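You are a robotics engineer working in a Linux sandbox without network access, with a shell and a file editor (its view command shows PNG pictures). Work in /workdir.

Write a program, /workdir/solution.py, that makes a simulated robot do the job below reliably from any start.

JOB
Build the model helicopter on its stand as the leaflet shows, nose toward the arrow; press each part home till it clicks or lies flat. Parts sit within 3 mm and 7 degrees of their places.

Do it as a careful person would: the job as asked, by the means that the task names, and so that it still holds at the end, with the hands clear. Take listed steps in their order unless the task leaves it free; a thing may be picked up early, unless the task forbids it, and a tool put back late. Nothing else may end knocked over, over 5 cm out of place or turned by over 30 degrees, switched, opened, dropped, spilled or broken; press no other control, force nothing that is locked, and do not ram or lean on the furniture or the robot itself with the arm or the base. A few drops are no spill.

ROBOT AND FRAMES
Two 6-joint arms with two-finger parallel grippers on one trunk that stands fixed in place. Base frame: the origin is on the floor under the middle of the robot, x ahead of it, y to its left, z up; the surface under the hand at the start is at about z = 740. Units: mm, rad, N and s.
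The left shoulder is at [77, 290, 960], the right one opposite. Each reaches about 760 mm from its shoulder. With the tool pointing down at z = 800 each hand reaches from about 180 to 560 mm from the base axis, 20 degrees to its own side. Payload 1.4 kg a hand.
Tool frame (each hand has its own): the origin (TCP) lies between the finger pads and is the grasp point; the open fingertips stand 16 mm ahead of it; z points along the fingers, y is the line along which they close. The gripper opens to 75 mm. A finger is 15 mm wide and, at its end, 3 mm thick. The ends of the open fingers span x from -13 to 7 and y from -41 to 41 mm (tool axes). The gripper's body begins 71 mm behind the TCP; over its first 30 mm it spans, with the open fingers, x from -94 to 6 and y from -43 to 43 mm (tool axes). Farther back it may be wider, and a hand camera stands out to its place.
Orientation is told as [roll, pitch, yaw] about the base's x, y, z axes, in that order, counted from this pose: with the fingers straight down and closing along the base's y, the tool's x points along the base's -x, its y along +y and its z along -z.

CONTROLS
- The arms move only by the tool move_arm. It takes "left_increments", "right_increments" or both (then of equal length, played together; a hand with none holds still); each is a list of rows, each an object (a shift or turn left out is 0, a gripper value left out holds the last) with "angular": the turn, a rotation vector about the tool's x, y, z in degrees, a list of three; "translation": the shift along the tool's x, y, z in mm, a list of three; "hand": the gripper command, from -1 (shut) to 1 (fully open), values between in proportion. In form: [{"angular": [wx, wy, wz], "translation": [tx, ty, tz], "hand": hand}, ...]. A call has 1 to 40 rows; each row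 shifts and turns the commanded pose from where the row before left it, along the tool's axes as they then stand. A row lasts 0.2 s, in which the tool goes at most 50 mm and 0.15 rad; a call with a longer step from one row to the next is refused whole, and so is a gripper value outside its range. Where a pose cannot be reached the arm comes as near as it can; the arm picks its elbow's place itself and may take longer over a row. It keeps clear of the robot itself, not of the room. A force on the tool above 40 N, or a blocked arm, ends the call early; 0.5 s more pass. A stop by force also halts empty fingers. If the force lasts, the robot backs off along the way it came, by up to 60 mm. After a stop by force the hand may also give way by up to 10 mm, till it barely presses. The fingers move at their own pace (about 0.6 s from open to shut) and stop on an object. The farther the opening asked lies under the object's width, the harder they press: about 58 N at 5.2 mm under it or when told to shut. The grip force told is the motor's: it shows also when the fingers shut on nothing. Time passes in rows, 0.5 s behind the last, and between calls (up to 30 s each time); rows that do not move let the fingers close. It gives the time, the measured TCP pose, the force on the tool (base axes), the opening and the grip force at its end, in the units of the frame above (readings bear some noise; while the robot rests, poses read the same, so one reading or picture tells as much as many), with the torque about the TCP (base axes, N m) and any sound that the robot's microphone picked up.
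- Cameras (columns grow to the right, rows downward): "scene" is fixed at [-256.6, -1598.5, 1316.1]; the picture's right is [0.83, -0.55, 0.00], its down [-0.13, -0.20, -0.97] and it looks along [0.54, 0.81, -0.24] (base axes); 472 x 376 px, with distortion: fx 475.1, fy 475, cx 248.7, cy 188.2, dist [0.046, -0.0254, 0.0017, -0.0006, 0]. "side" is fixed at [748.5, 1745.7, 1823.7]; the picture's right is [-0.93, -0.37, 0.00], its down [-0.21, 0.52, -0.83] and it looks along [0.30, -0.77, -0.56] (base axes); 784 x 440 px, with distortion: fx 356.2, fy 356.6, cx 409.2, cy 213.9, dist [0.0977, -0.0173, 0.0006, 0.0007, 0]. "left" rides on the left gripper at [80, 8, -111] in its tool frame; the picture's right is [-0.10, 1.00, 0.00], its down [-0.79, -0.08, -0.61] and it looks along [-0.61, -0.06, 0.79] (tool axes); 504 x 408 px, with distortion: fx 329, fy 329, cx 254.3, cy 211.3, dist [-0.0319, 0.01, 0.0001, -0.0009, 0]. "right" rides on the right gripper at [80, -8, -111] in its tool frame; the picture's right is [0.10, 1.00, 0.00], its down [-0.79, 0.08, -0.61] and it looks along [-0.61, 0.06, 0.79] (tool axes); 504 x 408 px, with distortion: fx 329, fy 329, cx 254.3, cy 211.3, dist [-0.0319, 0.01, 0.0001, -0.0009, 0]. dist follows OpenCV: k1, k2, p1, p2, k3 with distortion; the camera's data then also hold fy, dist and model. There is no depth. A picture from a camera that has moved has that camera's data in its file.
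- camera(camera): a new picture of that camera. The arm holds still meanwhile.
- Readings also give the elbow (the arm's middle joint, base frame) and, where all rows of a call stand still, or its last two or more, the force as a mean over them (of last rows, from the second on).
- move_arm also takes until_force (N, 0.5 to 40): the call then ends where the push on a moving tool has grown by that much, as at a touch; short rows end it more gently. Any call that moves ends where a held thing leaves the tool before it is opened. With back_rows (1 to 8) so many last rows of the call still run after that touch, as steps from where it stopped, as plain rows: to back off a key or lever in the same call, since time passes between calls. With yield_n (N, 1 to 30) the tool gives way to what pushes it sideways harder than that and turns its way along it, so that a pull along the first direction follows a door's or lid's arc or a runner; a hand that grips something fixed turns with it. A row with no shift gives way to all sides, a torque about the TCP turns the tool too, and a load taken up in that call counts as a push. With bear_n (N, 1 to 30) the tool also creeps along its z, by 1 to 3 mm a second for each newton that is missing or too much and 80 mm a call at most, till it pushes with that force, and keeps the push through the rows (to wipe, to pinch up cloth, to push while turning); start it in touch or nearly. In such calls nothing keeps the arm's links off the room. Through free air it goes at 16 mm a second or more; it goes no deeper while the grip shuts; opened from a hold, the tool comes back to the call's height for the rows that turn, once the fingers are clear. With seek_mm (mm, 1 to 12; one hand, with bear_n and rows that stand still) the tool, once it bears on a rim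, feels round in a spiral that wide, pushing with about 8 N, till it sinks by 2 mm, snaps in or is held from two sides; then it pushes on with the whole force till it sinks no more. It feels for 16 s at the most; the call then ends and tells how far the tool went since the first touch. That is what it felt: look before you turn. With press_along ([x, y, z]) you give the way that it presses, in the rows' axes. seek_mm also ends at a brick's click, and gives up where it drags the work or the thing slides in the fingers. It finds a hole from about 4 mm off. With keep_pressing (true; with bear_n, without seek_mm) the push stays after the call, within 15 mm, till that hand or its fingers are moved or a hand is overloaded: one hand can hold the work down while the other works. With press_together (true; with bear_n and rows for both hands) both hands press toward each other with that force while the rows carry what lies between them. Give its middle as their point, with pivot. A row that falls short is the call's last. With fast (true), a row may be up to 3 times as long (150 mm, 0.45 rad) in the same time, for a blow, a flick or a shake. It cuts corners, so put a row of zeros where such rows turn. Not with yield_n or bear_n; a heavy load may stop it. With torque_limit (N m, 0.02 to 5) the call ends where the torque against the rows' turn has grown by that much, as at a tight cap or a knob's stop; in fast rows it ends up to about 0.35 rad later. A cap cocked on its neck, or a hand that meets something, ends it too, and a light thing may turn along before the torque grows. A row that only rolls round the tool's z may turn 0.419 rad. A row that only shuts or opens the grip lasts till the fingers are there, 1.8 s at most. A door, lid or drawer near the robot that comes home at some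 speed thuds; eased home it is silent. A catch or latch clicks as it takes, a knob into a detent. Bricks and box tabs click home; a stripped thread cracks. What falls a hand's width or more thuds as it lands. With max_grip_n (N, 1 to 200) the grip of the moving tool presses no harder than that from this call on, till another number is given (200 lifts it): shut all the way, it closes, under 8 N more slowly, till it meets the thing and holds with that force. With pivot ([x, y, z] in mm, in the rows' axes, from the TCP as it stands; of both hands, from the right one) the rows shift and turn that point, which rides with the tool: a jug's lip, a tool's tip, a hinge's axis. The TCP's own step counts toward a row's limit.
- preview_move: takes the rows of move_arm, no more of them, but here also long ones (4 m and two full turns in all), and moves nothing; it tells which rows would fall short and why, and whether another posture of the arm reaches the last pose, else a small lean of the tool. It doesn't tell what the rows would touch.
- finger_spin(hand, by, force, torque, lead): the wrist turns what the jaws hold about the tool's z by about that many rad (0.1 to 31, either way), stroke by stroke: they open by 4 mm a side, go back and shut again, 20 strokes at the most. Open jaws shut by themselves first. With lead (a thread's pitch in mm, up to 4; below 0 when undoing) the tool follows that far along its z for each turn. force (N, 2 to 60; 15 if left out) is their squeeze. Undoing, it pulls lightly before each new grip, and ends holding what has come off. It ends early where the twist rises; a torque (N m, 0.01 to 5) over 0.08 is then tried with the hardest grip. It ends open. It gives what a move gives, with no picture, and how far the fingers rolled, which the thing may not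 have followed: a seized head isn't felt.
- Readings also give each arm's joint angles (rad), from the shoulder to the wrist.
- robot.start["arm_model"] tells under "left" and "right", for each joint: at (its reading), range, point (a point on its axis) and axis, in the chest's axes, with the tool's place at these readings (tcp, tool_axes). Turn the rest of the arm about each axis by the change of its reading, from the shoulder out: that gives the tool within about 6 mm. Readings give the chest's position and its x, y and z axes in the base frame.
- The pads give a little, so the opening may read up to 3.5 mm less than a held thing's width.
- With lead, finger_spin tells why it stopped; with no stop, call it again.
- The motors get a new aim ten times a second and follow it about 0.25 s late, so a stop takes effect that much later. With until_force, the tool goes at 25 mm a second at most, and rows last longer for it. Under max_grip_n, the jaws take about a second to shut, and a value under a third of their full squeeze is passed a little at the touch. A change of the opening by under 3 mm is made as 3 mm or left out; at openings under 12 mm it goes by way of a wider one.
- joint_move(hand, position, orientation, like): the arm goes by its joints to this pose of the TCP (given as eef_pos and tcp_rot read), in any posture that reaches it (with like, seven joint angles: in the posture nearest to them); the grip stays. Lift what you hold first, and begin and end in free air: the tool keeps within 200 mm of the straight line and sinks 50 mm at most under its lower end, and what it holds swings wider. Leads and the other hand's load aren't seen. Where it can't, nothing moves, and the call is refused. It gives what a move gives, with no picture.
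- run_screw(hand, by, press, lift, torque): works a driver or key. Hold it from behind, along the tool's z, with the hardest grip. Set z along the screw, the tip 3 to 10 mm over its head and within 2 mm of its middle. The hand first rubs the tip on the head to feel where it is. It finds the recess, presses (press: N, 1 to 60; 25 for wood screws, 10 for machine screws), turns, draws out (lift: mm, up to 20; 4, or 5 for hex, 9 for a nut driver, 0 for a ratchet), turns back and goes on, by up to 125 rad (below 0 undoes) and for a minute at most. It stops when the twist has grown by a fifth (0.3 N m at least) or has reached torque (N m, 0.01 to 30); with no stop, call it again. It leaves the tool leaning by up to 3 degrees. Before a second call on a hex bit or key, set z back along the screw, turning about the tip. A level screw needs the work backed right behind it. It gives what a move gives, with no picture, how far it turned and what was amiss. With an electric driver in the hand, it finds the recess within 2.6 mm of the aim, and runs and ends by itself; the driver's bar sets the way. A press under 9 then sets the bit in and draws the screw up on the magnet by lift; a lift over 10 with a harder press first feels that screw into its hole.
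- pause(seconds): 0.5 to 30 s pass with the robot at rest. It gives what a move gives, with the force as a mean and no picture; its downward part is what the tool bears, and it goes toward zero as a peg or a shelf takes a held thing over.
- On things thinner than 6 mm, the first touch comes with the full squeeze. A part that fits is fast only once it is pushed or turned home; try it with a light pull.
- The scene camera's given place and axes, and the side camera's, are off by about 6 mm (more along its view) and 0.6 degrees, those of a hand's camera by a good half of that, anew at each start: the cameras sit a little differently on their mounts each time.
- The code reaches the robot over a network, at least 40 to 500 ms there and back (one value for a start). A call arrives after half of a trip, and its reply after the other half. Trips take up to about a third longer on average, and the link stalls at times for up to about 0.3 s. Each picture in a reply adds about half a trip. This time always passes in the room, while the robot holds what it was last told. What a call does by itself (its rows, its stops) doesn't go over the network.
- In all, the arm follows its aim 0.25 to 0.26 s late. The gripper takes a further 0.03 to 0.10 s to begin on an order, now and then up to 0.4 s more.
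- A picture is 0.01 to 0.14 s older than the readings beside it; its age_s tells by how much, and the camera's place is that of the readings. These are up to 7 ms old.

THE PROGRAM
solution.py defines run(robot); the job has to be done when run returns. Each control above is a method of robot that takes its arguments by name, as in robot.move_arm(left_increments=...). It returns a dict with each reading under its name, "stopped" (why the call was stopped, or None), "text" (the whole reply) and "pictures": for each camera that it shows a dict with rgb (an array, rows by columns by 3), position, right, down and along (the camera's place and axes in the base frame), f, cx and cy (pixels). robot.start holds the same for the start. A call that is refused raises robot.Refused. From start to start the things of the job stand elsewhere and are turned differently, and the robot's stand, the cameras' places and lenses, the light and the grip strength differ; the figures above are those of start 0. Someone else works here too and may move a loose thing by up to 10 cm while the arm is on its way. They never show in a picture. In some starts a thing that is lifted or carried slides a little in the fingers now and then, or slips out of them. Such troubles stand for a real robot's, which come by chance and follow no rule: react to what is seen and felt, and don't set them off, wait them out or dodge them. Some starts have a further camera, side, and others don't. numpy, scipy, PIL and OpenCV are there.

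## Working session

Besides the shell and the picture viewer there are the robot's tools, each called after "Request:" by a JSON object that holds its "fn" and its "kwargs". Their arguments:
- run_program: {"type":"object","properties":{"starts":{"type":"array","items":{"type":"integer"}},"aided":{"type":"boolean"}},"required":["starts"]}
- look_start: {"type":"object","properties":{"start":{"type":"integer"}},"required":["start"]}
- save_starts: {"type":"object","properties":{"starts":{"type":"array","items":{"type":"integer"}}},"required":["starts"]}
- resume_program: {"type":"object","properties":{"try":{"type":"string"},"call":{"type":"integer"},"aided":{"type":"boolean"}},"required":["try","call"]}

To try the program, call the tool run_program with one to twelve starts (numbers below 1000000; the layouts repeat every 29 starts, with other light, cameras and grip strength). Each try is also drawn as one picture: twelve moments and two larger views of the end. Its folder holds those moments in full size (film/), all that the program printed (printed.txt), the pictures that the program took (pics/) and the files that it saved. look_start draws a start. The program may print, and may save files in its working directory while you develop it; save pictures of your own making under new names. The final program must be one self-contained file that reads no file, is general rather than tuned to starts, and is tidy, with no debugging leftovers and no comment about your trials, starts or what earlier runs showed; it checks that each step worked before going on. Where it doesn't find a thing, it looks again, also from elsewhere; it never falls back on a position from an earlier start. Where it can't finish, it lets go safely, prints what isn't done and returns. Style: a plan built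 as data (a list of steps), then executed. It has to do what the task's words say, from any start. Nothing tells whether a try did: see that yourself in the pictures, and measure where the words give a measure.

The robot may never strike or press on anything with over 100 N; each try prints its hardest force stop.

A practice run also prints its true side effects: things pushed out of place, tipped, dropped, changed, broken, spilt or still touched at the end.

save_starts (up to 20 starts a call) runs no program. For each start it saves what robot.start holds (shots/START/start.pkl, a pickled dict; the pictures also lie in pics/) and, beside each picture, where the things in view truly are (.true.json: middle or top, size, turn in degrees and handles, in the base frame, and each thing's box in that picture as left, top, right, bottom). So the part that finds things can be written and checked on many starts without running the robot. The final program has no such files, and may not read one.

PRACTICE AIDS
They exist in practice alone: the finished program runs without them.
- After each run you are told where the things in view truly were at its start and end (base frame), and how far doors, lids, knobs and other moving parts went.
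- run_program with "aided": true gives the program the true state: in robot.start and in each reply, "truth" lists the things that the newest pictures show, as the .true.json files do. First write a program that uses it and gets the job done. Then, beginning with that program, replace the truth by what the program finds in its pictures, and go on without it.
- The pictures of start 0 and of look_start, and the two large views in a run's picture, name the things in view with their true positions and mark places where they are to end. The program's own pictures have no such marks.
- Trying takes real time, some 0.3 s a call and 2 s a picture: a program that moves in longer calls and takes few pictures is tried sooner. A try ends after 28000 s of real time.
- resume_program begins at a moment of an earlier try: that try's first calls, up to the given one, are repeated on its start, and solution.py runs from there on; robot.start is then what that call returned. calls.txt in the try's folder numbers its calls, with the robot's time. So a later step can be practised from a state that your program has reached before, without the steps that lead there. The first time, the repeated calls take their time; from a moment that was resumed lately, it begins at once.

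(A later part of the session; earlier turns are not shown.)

```bash
cd /workdir && cat src/h_sight.py src/j_fitting.py
```

```text
from g_planner import *
# ---------------------------------------------------------------- seeing the things

GOOD_FIT = 0.4


@cache
def hand_outline(opening):
    housing = box(-100, 8, -48 - opening / 2, 48 + opening / 2, -80, -44)
    return Shape(both_fingers(FINGER, opening) + [(housing, "dark")], 99)


def on_table(thing, turn, travel):
    """Covariance for a thing that may have turned and slid on the table."""
    return thing.freedom() @ np.diag([turn * DEG, travel, travel]) ** 2 @ thing.freedom().T


def better(narrow, wide, lead):
    """Of two fits, the one from the wider search only if it is clearly better."""
    return wide if wide.quality > narrow.quality + lead else narrow


def fit_turned(picture, kind, T, cov, screens, span):
    """The best fit; for a part that spins, of guesses that are turned by up to so many degrees."""
    if kind not in SPINNING:
        return Fit(picture, kind.shape, T, cov, screens)
    fits = {turn: Fit(picture, kind.shape, T @ pose(rz(turn * DEG)), cov + spread([0, 0, 2.5], 0), screens)
            for turn in range(-span, span + 1, 6)}
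    most = max(fit.seen for fit in fits.values()) + 1
    return fits[max(fits, key=lambda turn: fits[turn].quality * (fits[turn].seen / most) ** 0.3 - 0.03 * abs(turn) / span)]


class Held:
    """A step's part in a hand; grip is the tool's pose in the part's frame, doubt the covariance of the part's pose."""

    def __init__(self, step, pick, grip, doubt, width):
        self.step, self.kind, self.side, self.fits = step, step.kind, pick.side, pick.fits
        self.origin, self.planned = pick.part, pick.grip
        self.grip, self.taken, self.doubt, self.width = grip, grip, doubt, width
        self.tries, self.stand_checked = 0, False


class Sight:
    """Finds and measures the world's things in pictures."""

    def __init__(self, world):
        self.world, self.cal = world, world.cal

    def hand(self, picture):
        return hand_outline(round(picture.opening)), inv(self.cal.mount(picture.side))

    def screens(self, picture, shape, T, ignore):
        """What may stand between the camera and a shape at pose T: the hand, its load and other things."""
        view, middle = inv(self.cal.camera(picture)), move(T, shape.middle)
        found = [(*self.hand(picture), 0.7)]
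        others = [(thing.kind.shape, view @ thing.T) for thing in self.world.things if thing not in ignore]
        if picture.held and picture.held not in ignore:
            others.append((picture.held.kind.shape, found[0][1] @ inv(picture.held.grip)))
        for other, place in others:
            there = move(place, other.middle)
            if norm(unit(there) - unit(middle)) < other.radius / norm(there) + shape.radius / norm(middle) + 0.05:
                found.append((other, place, 0.0))
        return found

    def hidden(self, picture):
        """The pixels that the hand and the known things take up."""
        T, view = inv(self.cal.mount(picture.side)), inv(self.cal.camera(picture))
        load = [(picture.held.kind.shape, T @ inv(picture.held.grip))] if picture.held else []
        mask = picture.covered([(fingers(round(picture.opening)), T)] + load, 3)
        mask |= picture.covered([(thing.kind.shape, view @ thing.T) for thing in self.world.things], 3)
        mask[int(picture.project(move(T, [5, 0, -46]))[1]):] = True
        return mask

    def learn_mount(self, picture):
        """Places the camera on its hand by the outline of the empty fingers."""
        T, cov = self.cal.expect(picture, None)
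        housing = Shape(hand_outline(round(picture.opening)).pieces[-1:], 99)
        fit = Fit(picture, fingers(round(picture.opening, 1)), T, cov, [(housing, T, 0)], outline_only=True)
        if fit.quality > 0.5:
            self.cal.add(picture, None, fit)
            self.cal.solve()

    def fit(self, picture, thing, doubt):
        T, cov = self.cal.expect(picture, thing)
        return Fit(picture, thing.kind.shape, T, cov + doubt, self.screens(picture, thing.kind.shape, T, [thing]))

    def shows(self, picture, thing):
        """Whether enough of a thing's place lies open to the camera to tell if it is there."""
        return self.fit(picture, thing, 0).seen > 18

    def measure(self, picture, thing):
        """Refines a resting thing's place and the calibration; gives the fit if the thing is where it was thought."""
        fit = self.fit(picture, thing, 0 if thing.column else on_table(thing, 3, 2))
        record("measure", picture, thing.kind, fit)  # DEV
        if fit.quality > GOOD_FIT and fit.seen > 12:
            self.cal.add(picture, thing, fit)
            self.cal.solve()
            return fit

    def locate(self, picture, thing):
        """Where this picture shows a resting thing, for the hand that took it; None if it is not near its place."""
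        wide = self.fit(picture, thing, spread(1, 2) + on_table(thing, 4, 3))
        fit = self.measure(picture, thing)
        if wide.quality > max(0.5, fit.quality + 0.15 if fit else 0) and wide.seen > 12:
            log("wide", fit and fit.quality, wide.quality)  # DEV
            record("wide", picture, thing.kind, wide)  # DEV
            fit = wide
        return fit and self.cal.camera(picture) @ fit.T

    def measure_grip(self, picture, step, part, pick):
        """How a part that still rests in its place sits between the shut fingers, or None if it does not."""
        if abs(picture.opening - pick.width + 1.6) > 2.9 + 10 * pick.skew:
            return None
        mount, resting, shape = self.cal.mount(pick.side), Landmark(pick.part), part.kind.shape
        T, cov = self.cal.expect(picture, resting)
        in_jaws = carry(pick.grip, spread([1.5, 4, 1.5], [2.5, 0.4, 2.5])) + on_table(resting, 20 * pick.skew, 0)
        cov += on_table(resting, 1.5 + 200 * pick.skew, 1.5) + spread(40 * abs(pick.tool[2, 1]) / pick.width, 0.3)
        T, cov = fuse(inv(pick.grip @ mount), in_jaws, T, cov)
        screens = self.screens(picture, shape, T, [part])
        fits = Fit(picture, shape, T, cov, screens), fit_turned(picture, part.kind, T, cov + on_table(resting, 3, 2.5), screens, 18)
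        fit = better(*fits, 0.1)
        record("grip", picture, part.kind, fit)  # DEV
        log("grip", untwist(inv(pick.grip) @ inv(mount @ fit.T)) / ([DEG] * 3 + [1] * 3), "q", fit.quality, int(fit.seen), [round(f.quality, 2) for f in fits])  # DEV
        return Held(step, pick, inv(mount @ fit.T), fit.cov, picture.opening)

    def follow_grip(self, picture, held):
        """Brings a held part's place in the hand up to date; tells whether the part is there at all.

        Weak signs of a slide count only after a failed try.
        """
        shape, mount = held.kind.shape, self.cal.mount(held.side)
        T = inv(held.taken @ mount)
        screens = self.screens(picture, shape, T, [held])
        creep = spread([0.3, 0.7, 0.3], [0.3, 0.1, 0.3])
        slip = spread([1.5, 6, 3] if shape.radius > 25 else 2, [3, 0.3, 3])
        firm = Fit(picture, shape, T, held.doubt + carry(held.grip, creep) + spread([0, 0, held.kind in SPINNING], 0), screens)
        slid = fit_turned(picture, held.kind, T, held.doubt + carry(held.grip, slip), screens, 12)
        log("   held q", firm.quality, slid.quality, int(firm.seen), untwist(inv(held.taken) @ inv(mount @ slid.T)) / ([DEG] * 3 + [1] * 3))  # DEV
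        record("before", picture, None, held.kind.name, held.taken, held.doubt, held.grip, mount, screens and None)  # DEV
        if picture.opening < 0.3 and firm.quality < 0.25:
            return False
        if slid.quality > 1.4 * firm.quality + 0.03:
            firm, held.taken, held.doubt = slid, inv(mount @ slid.T), slid.cov
            log("slid")  # DEV
        fit = better(firm, slid, 0.04) if held.tries == 1 else firm
        record("held", picture, held.kind, fit)  # DEV
        held.grip = inv(mount @ fit.T)
        return True

    def fit_model(self, picture):
        """The fit of the stand with what is on it; follows the stand if it has slid a little."""
        stand, shape = self.world.stand, model_after(self.world.done()).shape
        T, cov = self.cal.expect(picture, stand)
        screens = self.screens(picture, shape, T, [part for part in self.world.model() if part.kind not in SPINNING])
        fit = Fit(picture, shape, T, cov + on_table(stand, 1.5, 2.5), screens)
        record("model", picture, model_after(self.world.done()), fit)  # DEV
        log("   model", untwist(inv(T) @ fit.T) / ([DEG] * 3 + [1] * 3), "q", fit.quality, int(fit.seen))  # DEV
        slide = stand.freedom().T @ untwist(inv(T) @ fit.T)
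        if fit.quality > GOOD_FIT and (abs(slide[0]) > 1.5 * DEG or norm(slide[1:]) > 3):
            log("stand moved")  # DEV
            self.world.set_stand(Thing(STAND, stand.T @ twist(stand.freedom() @ slide)))
            self.cal.add(picture, self.world.stand, fit)
            self.cal.solve()
        return fit

    def fit_part(self, picture, model, part, play, span=6, height=0):
        """The fit of one part of the model, starting from that of the whole."""
        place = lifted(inv(self.world.stand.T) @ part.T, height)
        T, cov = model.T @ place, carry(inv(place), model.cov) + play
        fit = fit_turned(picture, part.kind, T, cov, self.screens(picture, part.kind.shape, T, [part]), span)
        record("locate", picture, part.kind, fit)  # DEV
        log("   locate", part.kind.name, untwist(inv(T) @ fit.T) / ([DEG] * 3 + [1] * 3), "q", fit.quality, int(fit.seen))  # DEV
        return fit

    def seat(self, picture, model, step):
        """Where this picture shows a step's seat, for the hand that took it."""
        host = next(part for part in self.world.model() if part.kind is step.host)
        return self.cal.camera(picture) @ self.fit_part(picture, model, host, spread([0.4, 0.4, 1], [0.7, 0.7, 0.5])).T @ step.seat

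    def misplacement(self, picture, part):
        """How far the picture shows a fitted part off its place, as a twist; None if it does not show it there."""
        model = self.fit_model(picture)
        for heights, span, tilt in (([0], 6, 2), (np.arange(0, part.step.entry + 4, 7), 90, 4)):
            fit = max((self.fit_part(picture, model, part, spread([tilt, tilt, 3], [2, 2, 3]), span, height) for height in heights),
                      key=lambda fit: fit.quality * (fit.seen > 12))
            offset = part.kind.offset(model.T @ part.place, fit.T)
            log("RESULT", part.kind.name, offset / ([DEG] * 3 + [1] * 3), "q %.2f %.2f" % (model.quality, fit.quality))  # DEV
            colour = colour_match(picture, part.kind.shape, fit.T, self.screens(picture, part.kind.shape, fit.T, [part]))
            if fit.quality > 0.55 and fit.seen > 12 and colour > 0.25 and norm(offset[3:5]) < 5:
                return offset

    def judge(self, kind, T, finders):
        """A guess refined in the pictures that show it best, and how well all pictures bear it out.

        A guess that overlaps a known thing cannot lie flat on the table; it may be propped up on that thing.
        """
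        thing, shape, qualities = Thing(kind, T), kind.shape, []
        views = sorted(((finder.shown(shape, T) / norm(finder.camera[:3, 3] - T[:3, 3]), i)
                        for i, finder in enumerate(finders)), reverse=True)
        finders = [finders[i] for share, i in views if share > 0.55 * views[0][0]]
        if not finders:
            return 0.0, thing, []
        propped = self.world.gap(shape, T, 1) < -1.5
        doubt = on_table(thing, 400 / shape.radius, 3) + propped * carry(shift(*shape.middle), spread(5, 5))
        for finder in finders[:2 + propped]:
            fit = self.fit(finder.picture, thing, doubt)
            seen = untwist(inv(thing.T) @ finder.camera @ fit.T)
            thing.T = thing.T @ twist(seen if propped else thing.freedom() @ thing.freedom().T @ seen)
            qualities.append(fit.quality)
            doubt = on_table(thing, 2, 1) + propped * fit.cov
        colour = np.mean([finder.agreement(shape, thing.T) for finder in finders])
        record("judge", finders[0].picture, kind, thing.T[:3, 3], colour, qualities)  # DEV
        odds = 0.7 ** sum(other.kind is kind and kind.alike(other.T, thing.T) for other in self.world.illusions)
        odds *= ramp(move(thing.T, shape.vertices)[:, 2].min(), TABLE - 6, TABLE - 2) * (1 - 0.1 / len(finders))
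        return odds * colour * np.mean(qualities), thing, [finder.picture for finder in finders]

    def find(self, kinds, pictures, near=None, within=np.inf, tumbled=False, least=0.25):
        """Looks for one more thing of one of these kinds, and adds it to the world if it is there."""
        finders = [Finder(picture, self.cal.camera(picture), self.hidden(picture)) for picture in pictures]
        searches = [(kind, kind.rests, 1.0) for kind in kinds]
        searches += [(kind, kind.any_rests[len(kind.rests):], 0.85) for kind in kinds if tumbled]
        judged = []
        for kind, rests, odds in searches:
            guesses = [guess for finder in finders for guess in finder.find(kind.shape, rests, near, within)]
            guesses.sort(key=lambda guess: -guess[0])
            distinct = []
            for score, T in guesses:
                if score > max(0.3, guesses[0][0] - 0.3) and not any(kind.alike(T, other) for other in distinct):
                    distinct.append(T)
            judged += [(odds * score, *rest) for score, *rest in (self.judge(kind, T, finders) for T in distinct[:7])]
        score, thing, views = max(judged, key=lambda j: j[0], default=(0, None, None))
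        log("find", thing and thing.kind.name, " ".join("%.2f" % j[0] for j in judged), thing and thing.T[:3, 3])  # DEV
        if score < least:
            return None
        for picture in views[:2]:
            self.measure(picture, thing)
        if thing.kind is BLOCK_WITH_SHAFT:
            self.world.things.append(Thing(BLOCK, thing.T))
            thing = Thing(SHAFT, thing.T @ IN_BLOCK, sunk=24)
        self.world.things.append(thing)
        return thing

    def find_model(self, pictures):
        """Looks for the stand with all that is on it; tells whether it is there."""
        world, things = self.world, self.world.things
        world.things = [thing for thing in things if thing not in world.model()]
        found = self.find([model_after(world.done())], pictures)
        world.things = things
        if found:
            world.set_stand(found)
        return bool(found)

    def map_ground(self, pictures, smallest):
        """Marks patches of ground over some size that no picture shows as bare table or as one of the known things."""
        bare = GRID[..., 0] < 230
        cells = np.dstack([GRID, np.full(GRID.shape[:2], TABLE)])
        for picture in pictures:
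            view = inv(self.cal.camera(picture))
            known = picture.covered([(thing.kind.shape, view @ thing.T) for thing in self.world.things], 4)
            free = np.maximum(picture.colour_maps()[0] / 255, known) * (known | ~self.hidden(picture))
            seen = move(view, cells)
            uv = picture.project(seen)
            bare |= (sample(cv2.medianBlur(free.astype(np.float32), 5), uv) > 0.4) & picture.inside(uv) & (seen[..., 2] > 0)
        for size, operation in ((5, cv2.MORPH_OPEN), (round(smallest / CELL), cv2.MORPH_CLOSE)):
            bare = cv2.morphologyEx(bare.astype(np.uint8), operation, np.ones((size, size), np.uint8)) > 0
        self.world.room = CELL * (ndimage.distance_transform_edt(bare) - ndimage.distance_transform_edt(~bare))
from i_hand import *
# ---------------------------------------------------------------- fitting a part by feel

FLEX = 0.25  # mm that the readings sink for each newton without the part moving
NUDGE = 6.0
NEARLY_HOME = 4.7


class Fitting:
    """One try at putting the held part into its seat."""

    def __init__(self, hand, step, seat):
        self.hand, self.step, self.seat, self.tool = hand, step, seat, seat @ hand.held.grip
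        self.clicks, self.pressed = hand.world.clicks, False

    def offset(self):
        return (self.hand.T @ inv(self.hand.held.grip) - self.seat)[:3, 3]

    def height(self):
        return self.offset()[2] + FLEX * max(0, self.hand.force[2])

    def astray(self):
        """Whether the part is so far off its line that it must have slipped off the rim."""
        return norm(self.offset()[:2]) > 7.5

    def state(self, tag, *a):  # DEV
        x = untwist(inv(self.seat) @ self.hand.T @ inv(self.hand.held.grip))  # DEV
        log(tag, x[:3] / DEG, self.offset(), "h", self.height(), "F", self.hand.force, *a)  # DEV

    def land(self):
        """Lowers the part till it touches, or till it is past the rim and then as far as it slides."""
        hand, entry = self.hand, self.step.entry
        for height in (8, 5):
            if hand.force[2] < TOUCH:
                hand.line(lifted(self.tool, entry + height), 3)
        hand.lower(self.tool, max(entry - 5, 0))
        self.state("land")  # DEV
        if self.height() < entry - 4.5:
            self.slide()

    def slide(self):
        """Slides the part down as far as it goes under a light push."""
        hand = self.hand
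        tool = shift(*self.offset()[:2] / 2, 0) @ self.tool
        for _ in range(8):
            hand.lower(tool, -3, steer=False)
            before = self.height()
            self.state("low")  # DEV
            if before < 2 or self.astray():
                break
            hand.lean(hand.T, -NUDGE * UP)
            if self.height() > before - 1.5:
                break
        self.state("slide")  # DEV

    def feel(self, reach):
        """Rubs the part lightly to and fro over the rim, in a star; tells whether it has dropped in."""
        hand, rim = self.hand, self.height()
        push, drag, bias = TOUCH, 0.8, np.zeros(3)
        start = np.arctan2(-self.offset()[1], -self.offset()[0])
        for leg in range(14):
            spot = reach * rz(start + leg * 160 * DEG)[:, 0]
            way = unit((spot - self.offset()) * (1, 1, 0))
            hand.lean(shift(*spot) @ lifted(self.tool, rim), drag * way + bias - push * UP)
            self.state("leg", spot[:2], "drag", drag, "push", push)  # DEV
            if self.height() < rim - 2.2:
                return True
            if self.astray():
                break
            miss = (spot - self.offset()) * (1, 1, 0)
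            drag = np.clip(drag + 0.12 * miss @ way, 0, 2.5)
            bias += 0.06 * miss
            push += 0.5 * (TOUCH - hand.force[2])
        return False

    def home(self):
        if self.step.clicks:
            return self.hand.world.clicks > self.clicks
        return -4.5 < self.height() < 2.8 and self.hand.force[2] > 3.5 and not self.astray()

    def press(self):
        """Presses harder and harder till the part is home and all that should have clicked has done so."""
        hand, due = self.hand, sum(step.clicks for step in self.hand.world.done() + (self.step,))
        self.pressed = True
        hand.lean(hand.T, -NUDGE * UP)
        for force in (8, 13, 18, 23, 28, 32, 35):
            hand.bear(force)
            self.state("press %d" % force)  # DEV
            home = self.home()
            if home and hand.world.clicks >= due or self.height() < -4.5:
                break
        hand.relax()
        self.state("relaxed")  # DEV
        return home

    def complete(self, reach):
        """Works the part past each rim that stops it and presses it home; tells whether it is there."""
        self.land()
        rim, entry = self.height(), self.step.entry
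        if rim < min(NEARLY_HOME, 0.62 * entry):
            return self.press()
        for _ in range(3):
            if not self.feel(reach) or self.astray():
                break
            self.slide()
            if self.height() - max(0, rim - entry) < NEARLY_HOME:
                return self.press()
        return self.height() < min(entry - 2, NEARLY_HOME + 1.5) and self.press()

    def withdraw(self):
        self.hand.relax()
        self.hand.line(lifted(self.tool, self.step.entry + 13), 6)
```

```bash
cd /workdir && cat src/f_world.py src/g_planner.py
```

```text
from e_calibration import *
# ---------------------------------------------------------------- what is on the table

CELL = 5.0
GRID = np.stack(np.meshgrid(np.arange(100, 950, CELL), np.arange(-800, 800, CELL), indexing="ij"), -1)


def on_grid(field, points):
    cells = np.clip(np.round((points[..., :2] - GRID[0, 0]) / CELL).astype(int), 0, np.array(field.shape) - 1)
    return field[cells[..., 0], cells[..., 1]]


def body_cost(points):
    """The cost of sets of points for being near the robot's chest plate, or its mast and shoulders."""
    depths = [np.minimum(front - points[..., 0], top - points[..., 2]).max(-1) for front, top in ((185, 885), (115, 1010))]
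    return (np.maximum(0, np.maximum(*depths)) / 6) ** 2


def cramp(stand):
    """How much too near to the robot the finished model, or a hand at one of its seats, comes at this pose of the stand."""
    nearest_seat = min((stand @ place_on_stand(step))[0, 3] for step in PLAN)
    return max(0, 335 - nearest_seat, 205 - move(stand, model_after(tuple(PLAN)).shape.vertices)[:, 0].min())


class Thing(Landmark):
    """A thing at rest; sunk: how deep it sits in or on another; later: the cost of fetching it when its turn comes."""

    def __init__(self, kind, T, sunk=0.0):
        super().__init__(T)
        self.kind, self.sunk, self.later = kind, sunk, None


class Fitted:
    """A part of the model, which goes where the stand goes."""

    def __init__(self, step, stand):
        self.step, self.kind, self.place, self.stand = step, step.kind, place_on_stand(step), stand

    @property
    def T(self):
        return self.stand.T @ self.place


class World:
    """The things in view, the model as far as it is built, and the ground that other things take up.

    It also remembers grips that failed, tool poses that a hand could not get to, and things that were not really there.
    """

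    def __init__(self):
        self.cal, self.things, self.stand, self.fitted = Calibration(), [], None, []
        self.room, self.safe_height = np.full(GRID.shape[:2], 100.0), TABLE + 140
        self.clicks, self.mishaps, self.blocked, self.illusions = 0, [], [], []

    def model(self):
        return [self.stand] + self.fitted

    def set_stand(self, stand):
        self.things = [stand] + self.fitted + [thing for thing in self.things if thing not in self.model() + [stand]]
        self.stand, stand.kind = stand, STAND
        for part in self.fitted:
            part.stand = stand

    def seat(self, step):
        return self.stand.T @ place_on_stand(step)

    def loose(self, kind):
        return [thing for thing in self.things if thing.kind is kind and thing not in self.fitted]

    def done(self):
        return tuple(step for step in PLAN if any(part.step is step for part in self.fitted))

    def todo(self):
        return [step for step in PLAN if step not in self.done()]

    def steps_before(self, step):
        return self.todo()[:self.todo().index(step)]

    def missing(self):
        """The kinds of which fewer parts are known than the steps still need."""
        needed = [step.kind for step in self.todo()]
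        return [kind for kind in dict.fromkeys(needed) if len(self.loose(kind)) < needed.count(kind)]

    def build(self, step):
        self.fitted.append(Fitted(step, self.stand))
        self.things.append(self.fitted[-1])
        return self.fitted[-1]

    def unbuild(self, part):
        self.fitted.remove(part)
        self.things.remove(part)

    def after(self, steps, spare=None, keep=False):
        """The world as it will be after these steps, or (keep) with their parts also where they lie now."""
        later = copy(self)
        later.things, later.fitted = list(self.things), list(self.fitted)
        for step in steps:
            for used in [thing for thing in later.loose(step.kind) if thing is not spare and not keep][:1]:
                later.things.remove(used)
            later.build(step)
        return later

    def gap(self, shape, T, limit, ignore=None):
        """The gap between a shape at pose T and the things, up to a limit."""
        for thing in self.things:
            if thing is not ignore and limit > 0:
                limit = thing.kind.shape.gap(shape, inv(thing.T) @ T, limit)
        return limit

    def crowding(self, points):
        """The cost of sets of points for being near the robot's own body, or over ground that is not bare table."""
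        inside = np.maximum(0, 12 - on_grid(self.room, points).min(-1))
        return (inside / 22) ** 2 + body_cost(points)

    def strain(self, side, *tools):
        """The cost of tool poses for bringing the arm near its limits or the room, the worst of the sets given."""
        room = self.cal.reading(side, np.array(tools))[1].min(0)
        cost = np.where(room > 0.02, 2 * ramp(room, 0.3, 0) ** 2, np.inf) + self.crowding(wrist_corners(side, tools[0]))
        return cost + sum(6 * ramp(unlikeness(np.array(tools), T, 120).min(0), 1.0, 0.4)
                          for hand, T in self.blocked if hand == side)

    def roomier_place(self):
        """A place near its own to which the stand should be slid to give the model room, or None."""
        best, place = cramp(self.stand.T) - 15, None
        for ahead, turn in product((20, 29, 37), (0, -8, 8, -16, 16)):
            T = shift(ahead, 0, 0) @ self.stand.T @ pose(rz(turn * DEG))
            cost = cramp(T) + 0.1 * ahead + 0.4 * abs(turn) + 100 * self.crowding(move(T, STAND.shape.probes))
            if cost < best and self.gap(STAND.shape, T, 15, self.stand) >= 15:
                best, place = cost, T
        return place

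    def free_rests(self, kind, lies, ignore):
        """Poses at which a part could be put down with room round it: some for each rest and turn."""
        taken = self.room <= 0
        for thing in self.things:
            if thing is not ignore:
                cells = np.round((move(thing.T, thing.kind.shape.probes)[:, :2] - GRID[0, 0]) / CELL).astype(np.int32)
                taken |= cv2.fillConvexPoly(np.zeros(taken.shape, np.uint8), cv2.convexHull(cells[:, ::-1].copy()), 1) > 0
        free = ndimage.distance_transform_edt(~taken & (GRID[..., 0] > 200)) * CELL
        spots, rests = GRID[30:85:4, 70:251:4].reshape(-1, 2), []
        for rest, period in lies:
            for turn in np.arange(0, max(period, 0.01), 30 * DEG):
                outline = move(placed(0, 0, turn, rest), kind.shape.probes[::7])[:, :2]
                around = on_grid(free, spots[:, None] + outline).min(1)
                for y in (-260, 0, 260):
                    score = np.minimum(around, 60) - norm((spots - (380, y)) * (1, 1.5)) / 7 - 1000 * (around < 18)
                    if score.max() > -100:
                        rests.append(placed(*spots[score.argmax()], turn, rest))
        return rests
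from f_world import *
# ---------------------------------------------------------------- planning

MOVE_COST = 4.0
TAKE_MARGIN, LEAVE_MARGIN = 11, 7
HOVER = 30.0
HULL = np.vstack([corners for corners, _ in both_fingers(FINGER + [FINGER_BASE], 0.01)] + HOUSING)
HULL_SLIDE = np.sign(HULL[:, 1]) * (HULL[:, 2] > -73) * (np.abs(HULL[:, 1]) < 40) / 2
HULL_ROOM = 1.5 + 5 * ramp(HULL[:, 2], 0, -60)
PUSH_TURNS = np.array([rz(aside * DEG) @ ry(-lean * DEG) @ rz(roll * DEG) @ FINGERS_DOWN for aside, lean, roll
                       in product(range(-100, 101, 25), range(15, 56, 5), (-105, -80, -40, 0, 40, 80, 105))])


def hull_points(tools, openings):
    """The gripper's corners in the base frame, for any number of poses and openings."""
    axes = np.float32(np.swapaxes(tools[..., :3, :], -1, -2))
    points = np.float32(HULL) @ axes[..., :3, :] + axes[..., 3:, :]
    points += np.float32(np.multiply.outer(openings, HULL_SLIDE))[..., None] * axes[..., 1:2, :]
    return points


def tightness(gap):
    return 0.25 * (5 - gap) ** 2 if gap > 1.2 else np.inf


def skews(kind, T, taking):
    """The turns, as rotation vectors, that the shutting jaws may give a resting part.

    A rotor tips on its hub as a blade is pinched, and tips back when let go; a short part that is taken squares up.
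    """
    if kind in ROTORS and T[2, 2] > 0.9:
        return np.outer((0, -24, 24, -31, 31, -38, 38), T[:3, 0]) * DEG
    if taking and kind.shape.radius < 69 and (kind.folds < ROUND or T[2, 2] < 0.9):
        return np.outer((0, -18, 18, -33, 33), UP) * DEG
    return np.zeros((1, 3))


class Station:
    """A pose at which a part is taken or left, with what each hand, grip and turn of the part costs there."""

    def __init__(self, planner, world, T, rise=HOVER, seat=False, taking=False):
        self.planner, self.world, self.T, self.rise, self.seat, self.checked = planner, world, T, rise, seat, set()
        kind, grips, parts = planner.kind, planner.grips, T @ planner.kind.turns
        turns = Rotation.from_rotvec(np.zeros((1, 3)) if seat else skews(kind, T, taking))
        R = turns.as_matrix()
        down, tilt = (np.einsum("saj,gj->gsa", R[:, 2] @ parts[:, :3, :3], grips[:, :3, axis]) for axis in (2, 1))
        usable = (planner.fits | (not seat))[:, None] & ((planner.widths[:, None] < 3) | (R[:, 2, 2] > 0.99))
        g, turn, a = np.nonzero((down < -0.15) & (np.abs(tilt) * planner.widths[:, None, None] < 8) & usable[:, None])
        tools, skew, tipped = parts[turn] @ grips[g], turns.magnitude()[a], R[a, 2, 2] < 0.99
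        middles = tools[:, :3, 3] + 8 * tools[:, :3, 2]
        tools[:, :3, :3] = R[a] @ tools[:, :3, :3]
        tools[:, :3, 3] = middles - 8 * tools[:, :3, 2] + (5 * tipped * np.sign(tools[:, 2, 1]))[:, None] * tools[:, :3, 1]
        openings = np.where(tipped, planner.widths[g] + 4, (planner.widths[g] + 16 * np.sin(skew)) / np.cos(skew))
        openings += LEAVE_MARGIN if seat else TAKE_MARGIN
        points = hull_points(tools, openings)
        low = (points[..., 2] - TABLE - HULL_ROOM).min(1)
        keep = np.flatnonzero(low > -7 * (g == len(kind.grips)) - tipped)
        self.grip, self.turn, self.skew, self.tools, self.openings = (a[keep] for a in (g, turn, skew, tools, openings.clip(0, 75)))
        lean, tilt = np.arccos(-self.tools[:, 2, 2].clip(-1, 1)), np.arcsin(self.tools[:, 2, 1])
        cost = (lean / (0.65 if seat else 1.0)) ** 2 + (tilt * planner.widths[self.grip] / 5) ** 2
        cost += seat * (6 * ramp(-self.tools[:, 2, 0], 0.26, 0.67) + body_cost(points[keep] - (22, 0, 20)))
        cost += (self.skew / 0.3) ** 2 + 1.5 * (self.skew != 0) - 2.5 * tipped[keep]
        cost += 2.2 * ramp(low[keep], 2, -7) + world.crowding(points[keep])
        self.cost = np.array([cost + world.strain(side, self.tools, lifted(self.tools, rise), backed(self.tools, rise)) for side in SIDE])
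        self.gather()

    def gather(self):
        self.best = np.full((len(SIDE), len(self.planner.grips)), np.inf)
        for best, cost in zip(self.best, self.cost):
            np.minimum.at(best, self.grip, cost)

    def overhang(self, shape, tool):
        """The cost of passing close by the model on the way down to a tool pose, and of the model blocking the view."""
        gap, hidden = 14, False
        eyes = [move(backed(tool, height), CAMERA_MOUNT["left"][:3, 3] * (1, 0, 1)) for height in (0, HOVER)]
        for height, part in product(range(0, 181, 30), self.world.fitted[2:]):
            gap = part.kind.shape.gap(shape, inv(part.T) @ lifted(tool, height), gap) if gap > 0 else 0
        for eye, part in product(eyes, self.world.fitted):
            hidden |= part.kind.shape.hit(move(inv(part.T), eye), (move(tool, [[0, 0, 8]]) - eye) @ part.T[:3, :3], 3)[0][0] < 1
        return 12 * ramp(gap, 14, 0) ** 2 + 2.5 * hidden

    def confirm(self, k):
        """Adds the cost of near misses to a choice; tells whether that had been done before."""
        if k in self.checked:
            return True
        planner, tool, g = self.planner, self.tools[k], self.grip[k]
        shape = gripper(round(self.openings[k]))
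        if planner.grip_is_free(g):
            part, way = self.T @ planner.kind.turns[self.turn[k]], [backed(tool, h) for h in np.arange(0, self.rise + 1, 10)]
            gap = min(planner.kind.shape.gap(shape, inv(part) @ T, 3.5) for T in way[:4]) + 1.5
            gap = max(gap, 2 * (g == len(planner.kind.grips)))
            for T in way:
                gap = self.world.gap(shape, T, gap, planner.part)
            self.cost[:, k] += tightness(gap) + (0 if self.seat else self.overhang(shape, tool))
        else:
            self.cost[:, self.grip == g] = np.inf
        self.checked.add(k)
        self.gather()
        return False


class Pick:
    """One hand's cheapest use of a grip at a station."""

    def __init__(self, station, hand, grip):
        planner, k = station.planner, np.where(station.grip == grip, station.cost[hand], np.inf).argmin()
        self.station, self.index, self.side = station, k, list(SIDE)[hand]
        self.tool, self.opening, self.skew = station.tools[k], station.openings[k], station.skew[k]
        self.grip, self.width, self.fits = planner.grips[grip], planner.widths[grip], planner.fits[grip]
        self.part = self.tool @ inv(self.grip)


class Push:
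    """A stroke with shut fingers at a part's middle that slides it from a place where it cannot be gripped to a better one."""

    def __init__(self, world, part, heading, distance):
        (behind, aside, _), shape = rz(heading).T, part.kind.shape
        middle = move(part.T, shape.middle)
        points = move(part.T, shape.probes) - middle
        inline = points[np.abs(points @ aside) < 7]
        spot, height = middle + (inline @ behind).max() * behind, middle[2] + inline[:, 2].max() - TABLE
        R = rz(heading) @ PUSH_TURNS
        overhang = np.maximum(0, R[:, :, 2] @ behind / -R[:, 2, 2])
        R, overhang = R[overhang < 1.05], overhang[overhang < 1.05]
        tools, ends = np.tile(np.eye(4), (2, len(R), 1, 1))
        for poses, back in ((tools, 7 + 0.8 * height * overhang), (ends, np.full(len(R), 2 - distance))):
            tips = spot + np.outer(back, behind)
            tips[:, 2] = TABLE + 3 + np.abs(R[:, 2, :2]) @ (5.6, 2.8)
            poses[:, :3, :3], poses[:, :3, 3] = R, tips - 16 * R[:, :, 2]
        way, points = [shift(*-length * behind) @ part.T for length in np.linspace(0, distance, 6)], hull_points(tools, 0.0)
        cost = 2 * MOVE_COST + distance / 30 + 3 * np.arccos(-tools[:, 2, 2]) ** 2
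        cost += world.crowding(np.hstack([points, hull_points(ends, 0.0)])) + 6 * sum(world.gap(shape, T, 2, part) < 2 for T in way[1:])
        cost[(points[..., 2] - TABLE < HULL_ROOM).any(1)] = np.inf
        costs = np.array([cost + world.strain(side, tools, lifted(tools, HOVER), ends) for side in SIDE])
        self.cost, self.after = np.inf, way[-1]
        for hand, k in zip(*np.unravel_index(costs.argsort(axis=None)[:60], costs.shape)):
            if costs[hand, k] >= self.cost:
                break
            gap = shape.gap(gripper(0), inv(part.T) @ tools[k], 5)
            for share in np.linspace(0, 1, 10) if gap > 1.2 else ():
                gap = world.gap(gripper(0), tools[k] + share * (ends[k] - tools[k]), gap, part)
            if costs[hand, k] + tightness(gap) < self.cost:
                self.cost, self.side, self.tool, self.end = costs[hand, k] + tightness(gap), list(SIDE)[hand], tools[k], ends[k]


class Planner:
    """Finds the cheapest way of a part to its seat: straight there, or by way of one or two rests on the table.

    If other steps come first, the part has to be put down where it can be taken again after them.
    """

    def __init__(self, world, step, part=None, held=None):
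        self.world, self.kind, self.part, self.held = world, step.kind, part, held
        self.first, self.free = world.steps_before(step), {}
        grips = self.kind.grips + ([(held.grip, held.width, 0, held.fits)] if held else [])
        self.grips, self.widths, self.costs, self.fits = (np.array(column) for column in zip(*grips))
        self.costs += sum(1.5 * ramp(unlikeness(self.grips, grip, 20), 0.6, 0.1)
                          for kind, grip in world.mishaps if kind is self.kind)
        later = world.after(self.first, part)
        self.goal = Station(self, later, later.seat(step), step.entry + 10, seat=True)
        self.rests, self.lies = [], 0

    def grip_is_free(self, g):
        if g not in self.free:
            shut = gripper(round(self.widths[g]) + 2)
            self.free[g] = g == len(self.kind.grips) or self.kind.shape.gap(shut, self.grips[g], 1) > 0
        return self.free[g]

    def cheapest(self, start):
        """The cost and the picks, taking and leaving in turn, that are cheapest by what is known so far."""
        first = start.best if start else np.full_like(self.goal.best, np.inf)
        if self.held:
            first[list(SIDE).index(self.held.side), -1] = 0
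        onward, layers = [self.goal.best + self.costs + MOVE_COST], []
        table = np.array([station.best for station in self.rests])
        for _ in range(2 if self.rests else 0):
            layers.append(table + (table + onward[-1]).min((1, 2), keepdims=True))
            onward.append(layers[-1].min(0) + self.costs + MOVE_COST)
        totals = first + np.array(onward)
        totals[0] += np.inf if self.first else 0
        level, hand, grip = np.unravel_index(totals.argmin(), totals.shape)
        if np.isinf(totals.min()):
            return np.inf, []
        picks = [Pick(start, hand, grip)] if start else []
        for i in reversed(range(level)):
            station = self.rests[layers[i][:, hand, grip].argmin()]
            picks.append(Pick(station, hand, grip))
            hand, grip = np.unravel_index((station.best + onward[i]).argmin(), station.best.shape)
            picks.append(Pick(station, hand, grip))
        return totals.min(), picks + [Pick(self.goal, hand, grip)]

    def search(self, T=None):
        start = None
        if self.part:
            start = Station(self, self.world, T, taking=True)
            if np.isinf(start.best.min()):
                return np.inf, []
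        while True:
            cost, picks = self.cheapest(start)
            if all([pick.station.confirm(pick.index) for pick in picks]):
                lies = self.kind.any_rests + self.kind.perches if np.isinf(cost) and self.lies else self.kind.rests
                if cost < 2 * MOVE_COST + 1 or len(lies) <= self.lies:
                    return cost, picks
                crowded = self.world.after(self.first, self.part, keep=True)
                self.rests += [Station(self, crowded, rest) for rest in crowded.free_rests(self.kind, lies[self.lies:], self.part)]
                self.lies = len(lies)

    def solve(self):
        """The least cost and its moves: picks, after a push if that helps."""
        cost, moves = self.search(self.part and self.part.T)
        if self.part and not self.part.sunk and cost > (8 if self.kind in ROTORS else 6) * MOVE_COST:
            pushes = [Push(self.world, self.part, heading * DEG, distance) for heading, distance in product(range(0, 360, 40), (45, 80))]
            for push in sorted(pushes, key=lambda push: push.cost):
                if push.cost + MOVE_COST < cost:
                    onward, picks = self.search(push.after)
                    if push.cost + onward < cost:
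                        cost, moves = push.cost + onward, [push] + picks
        return cost, moves
```

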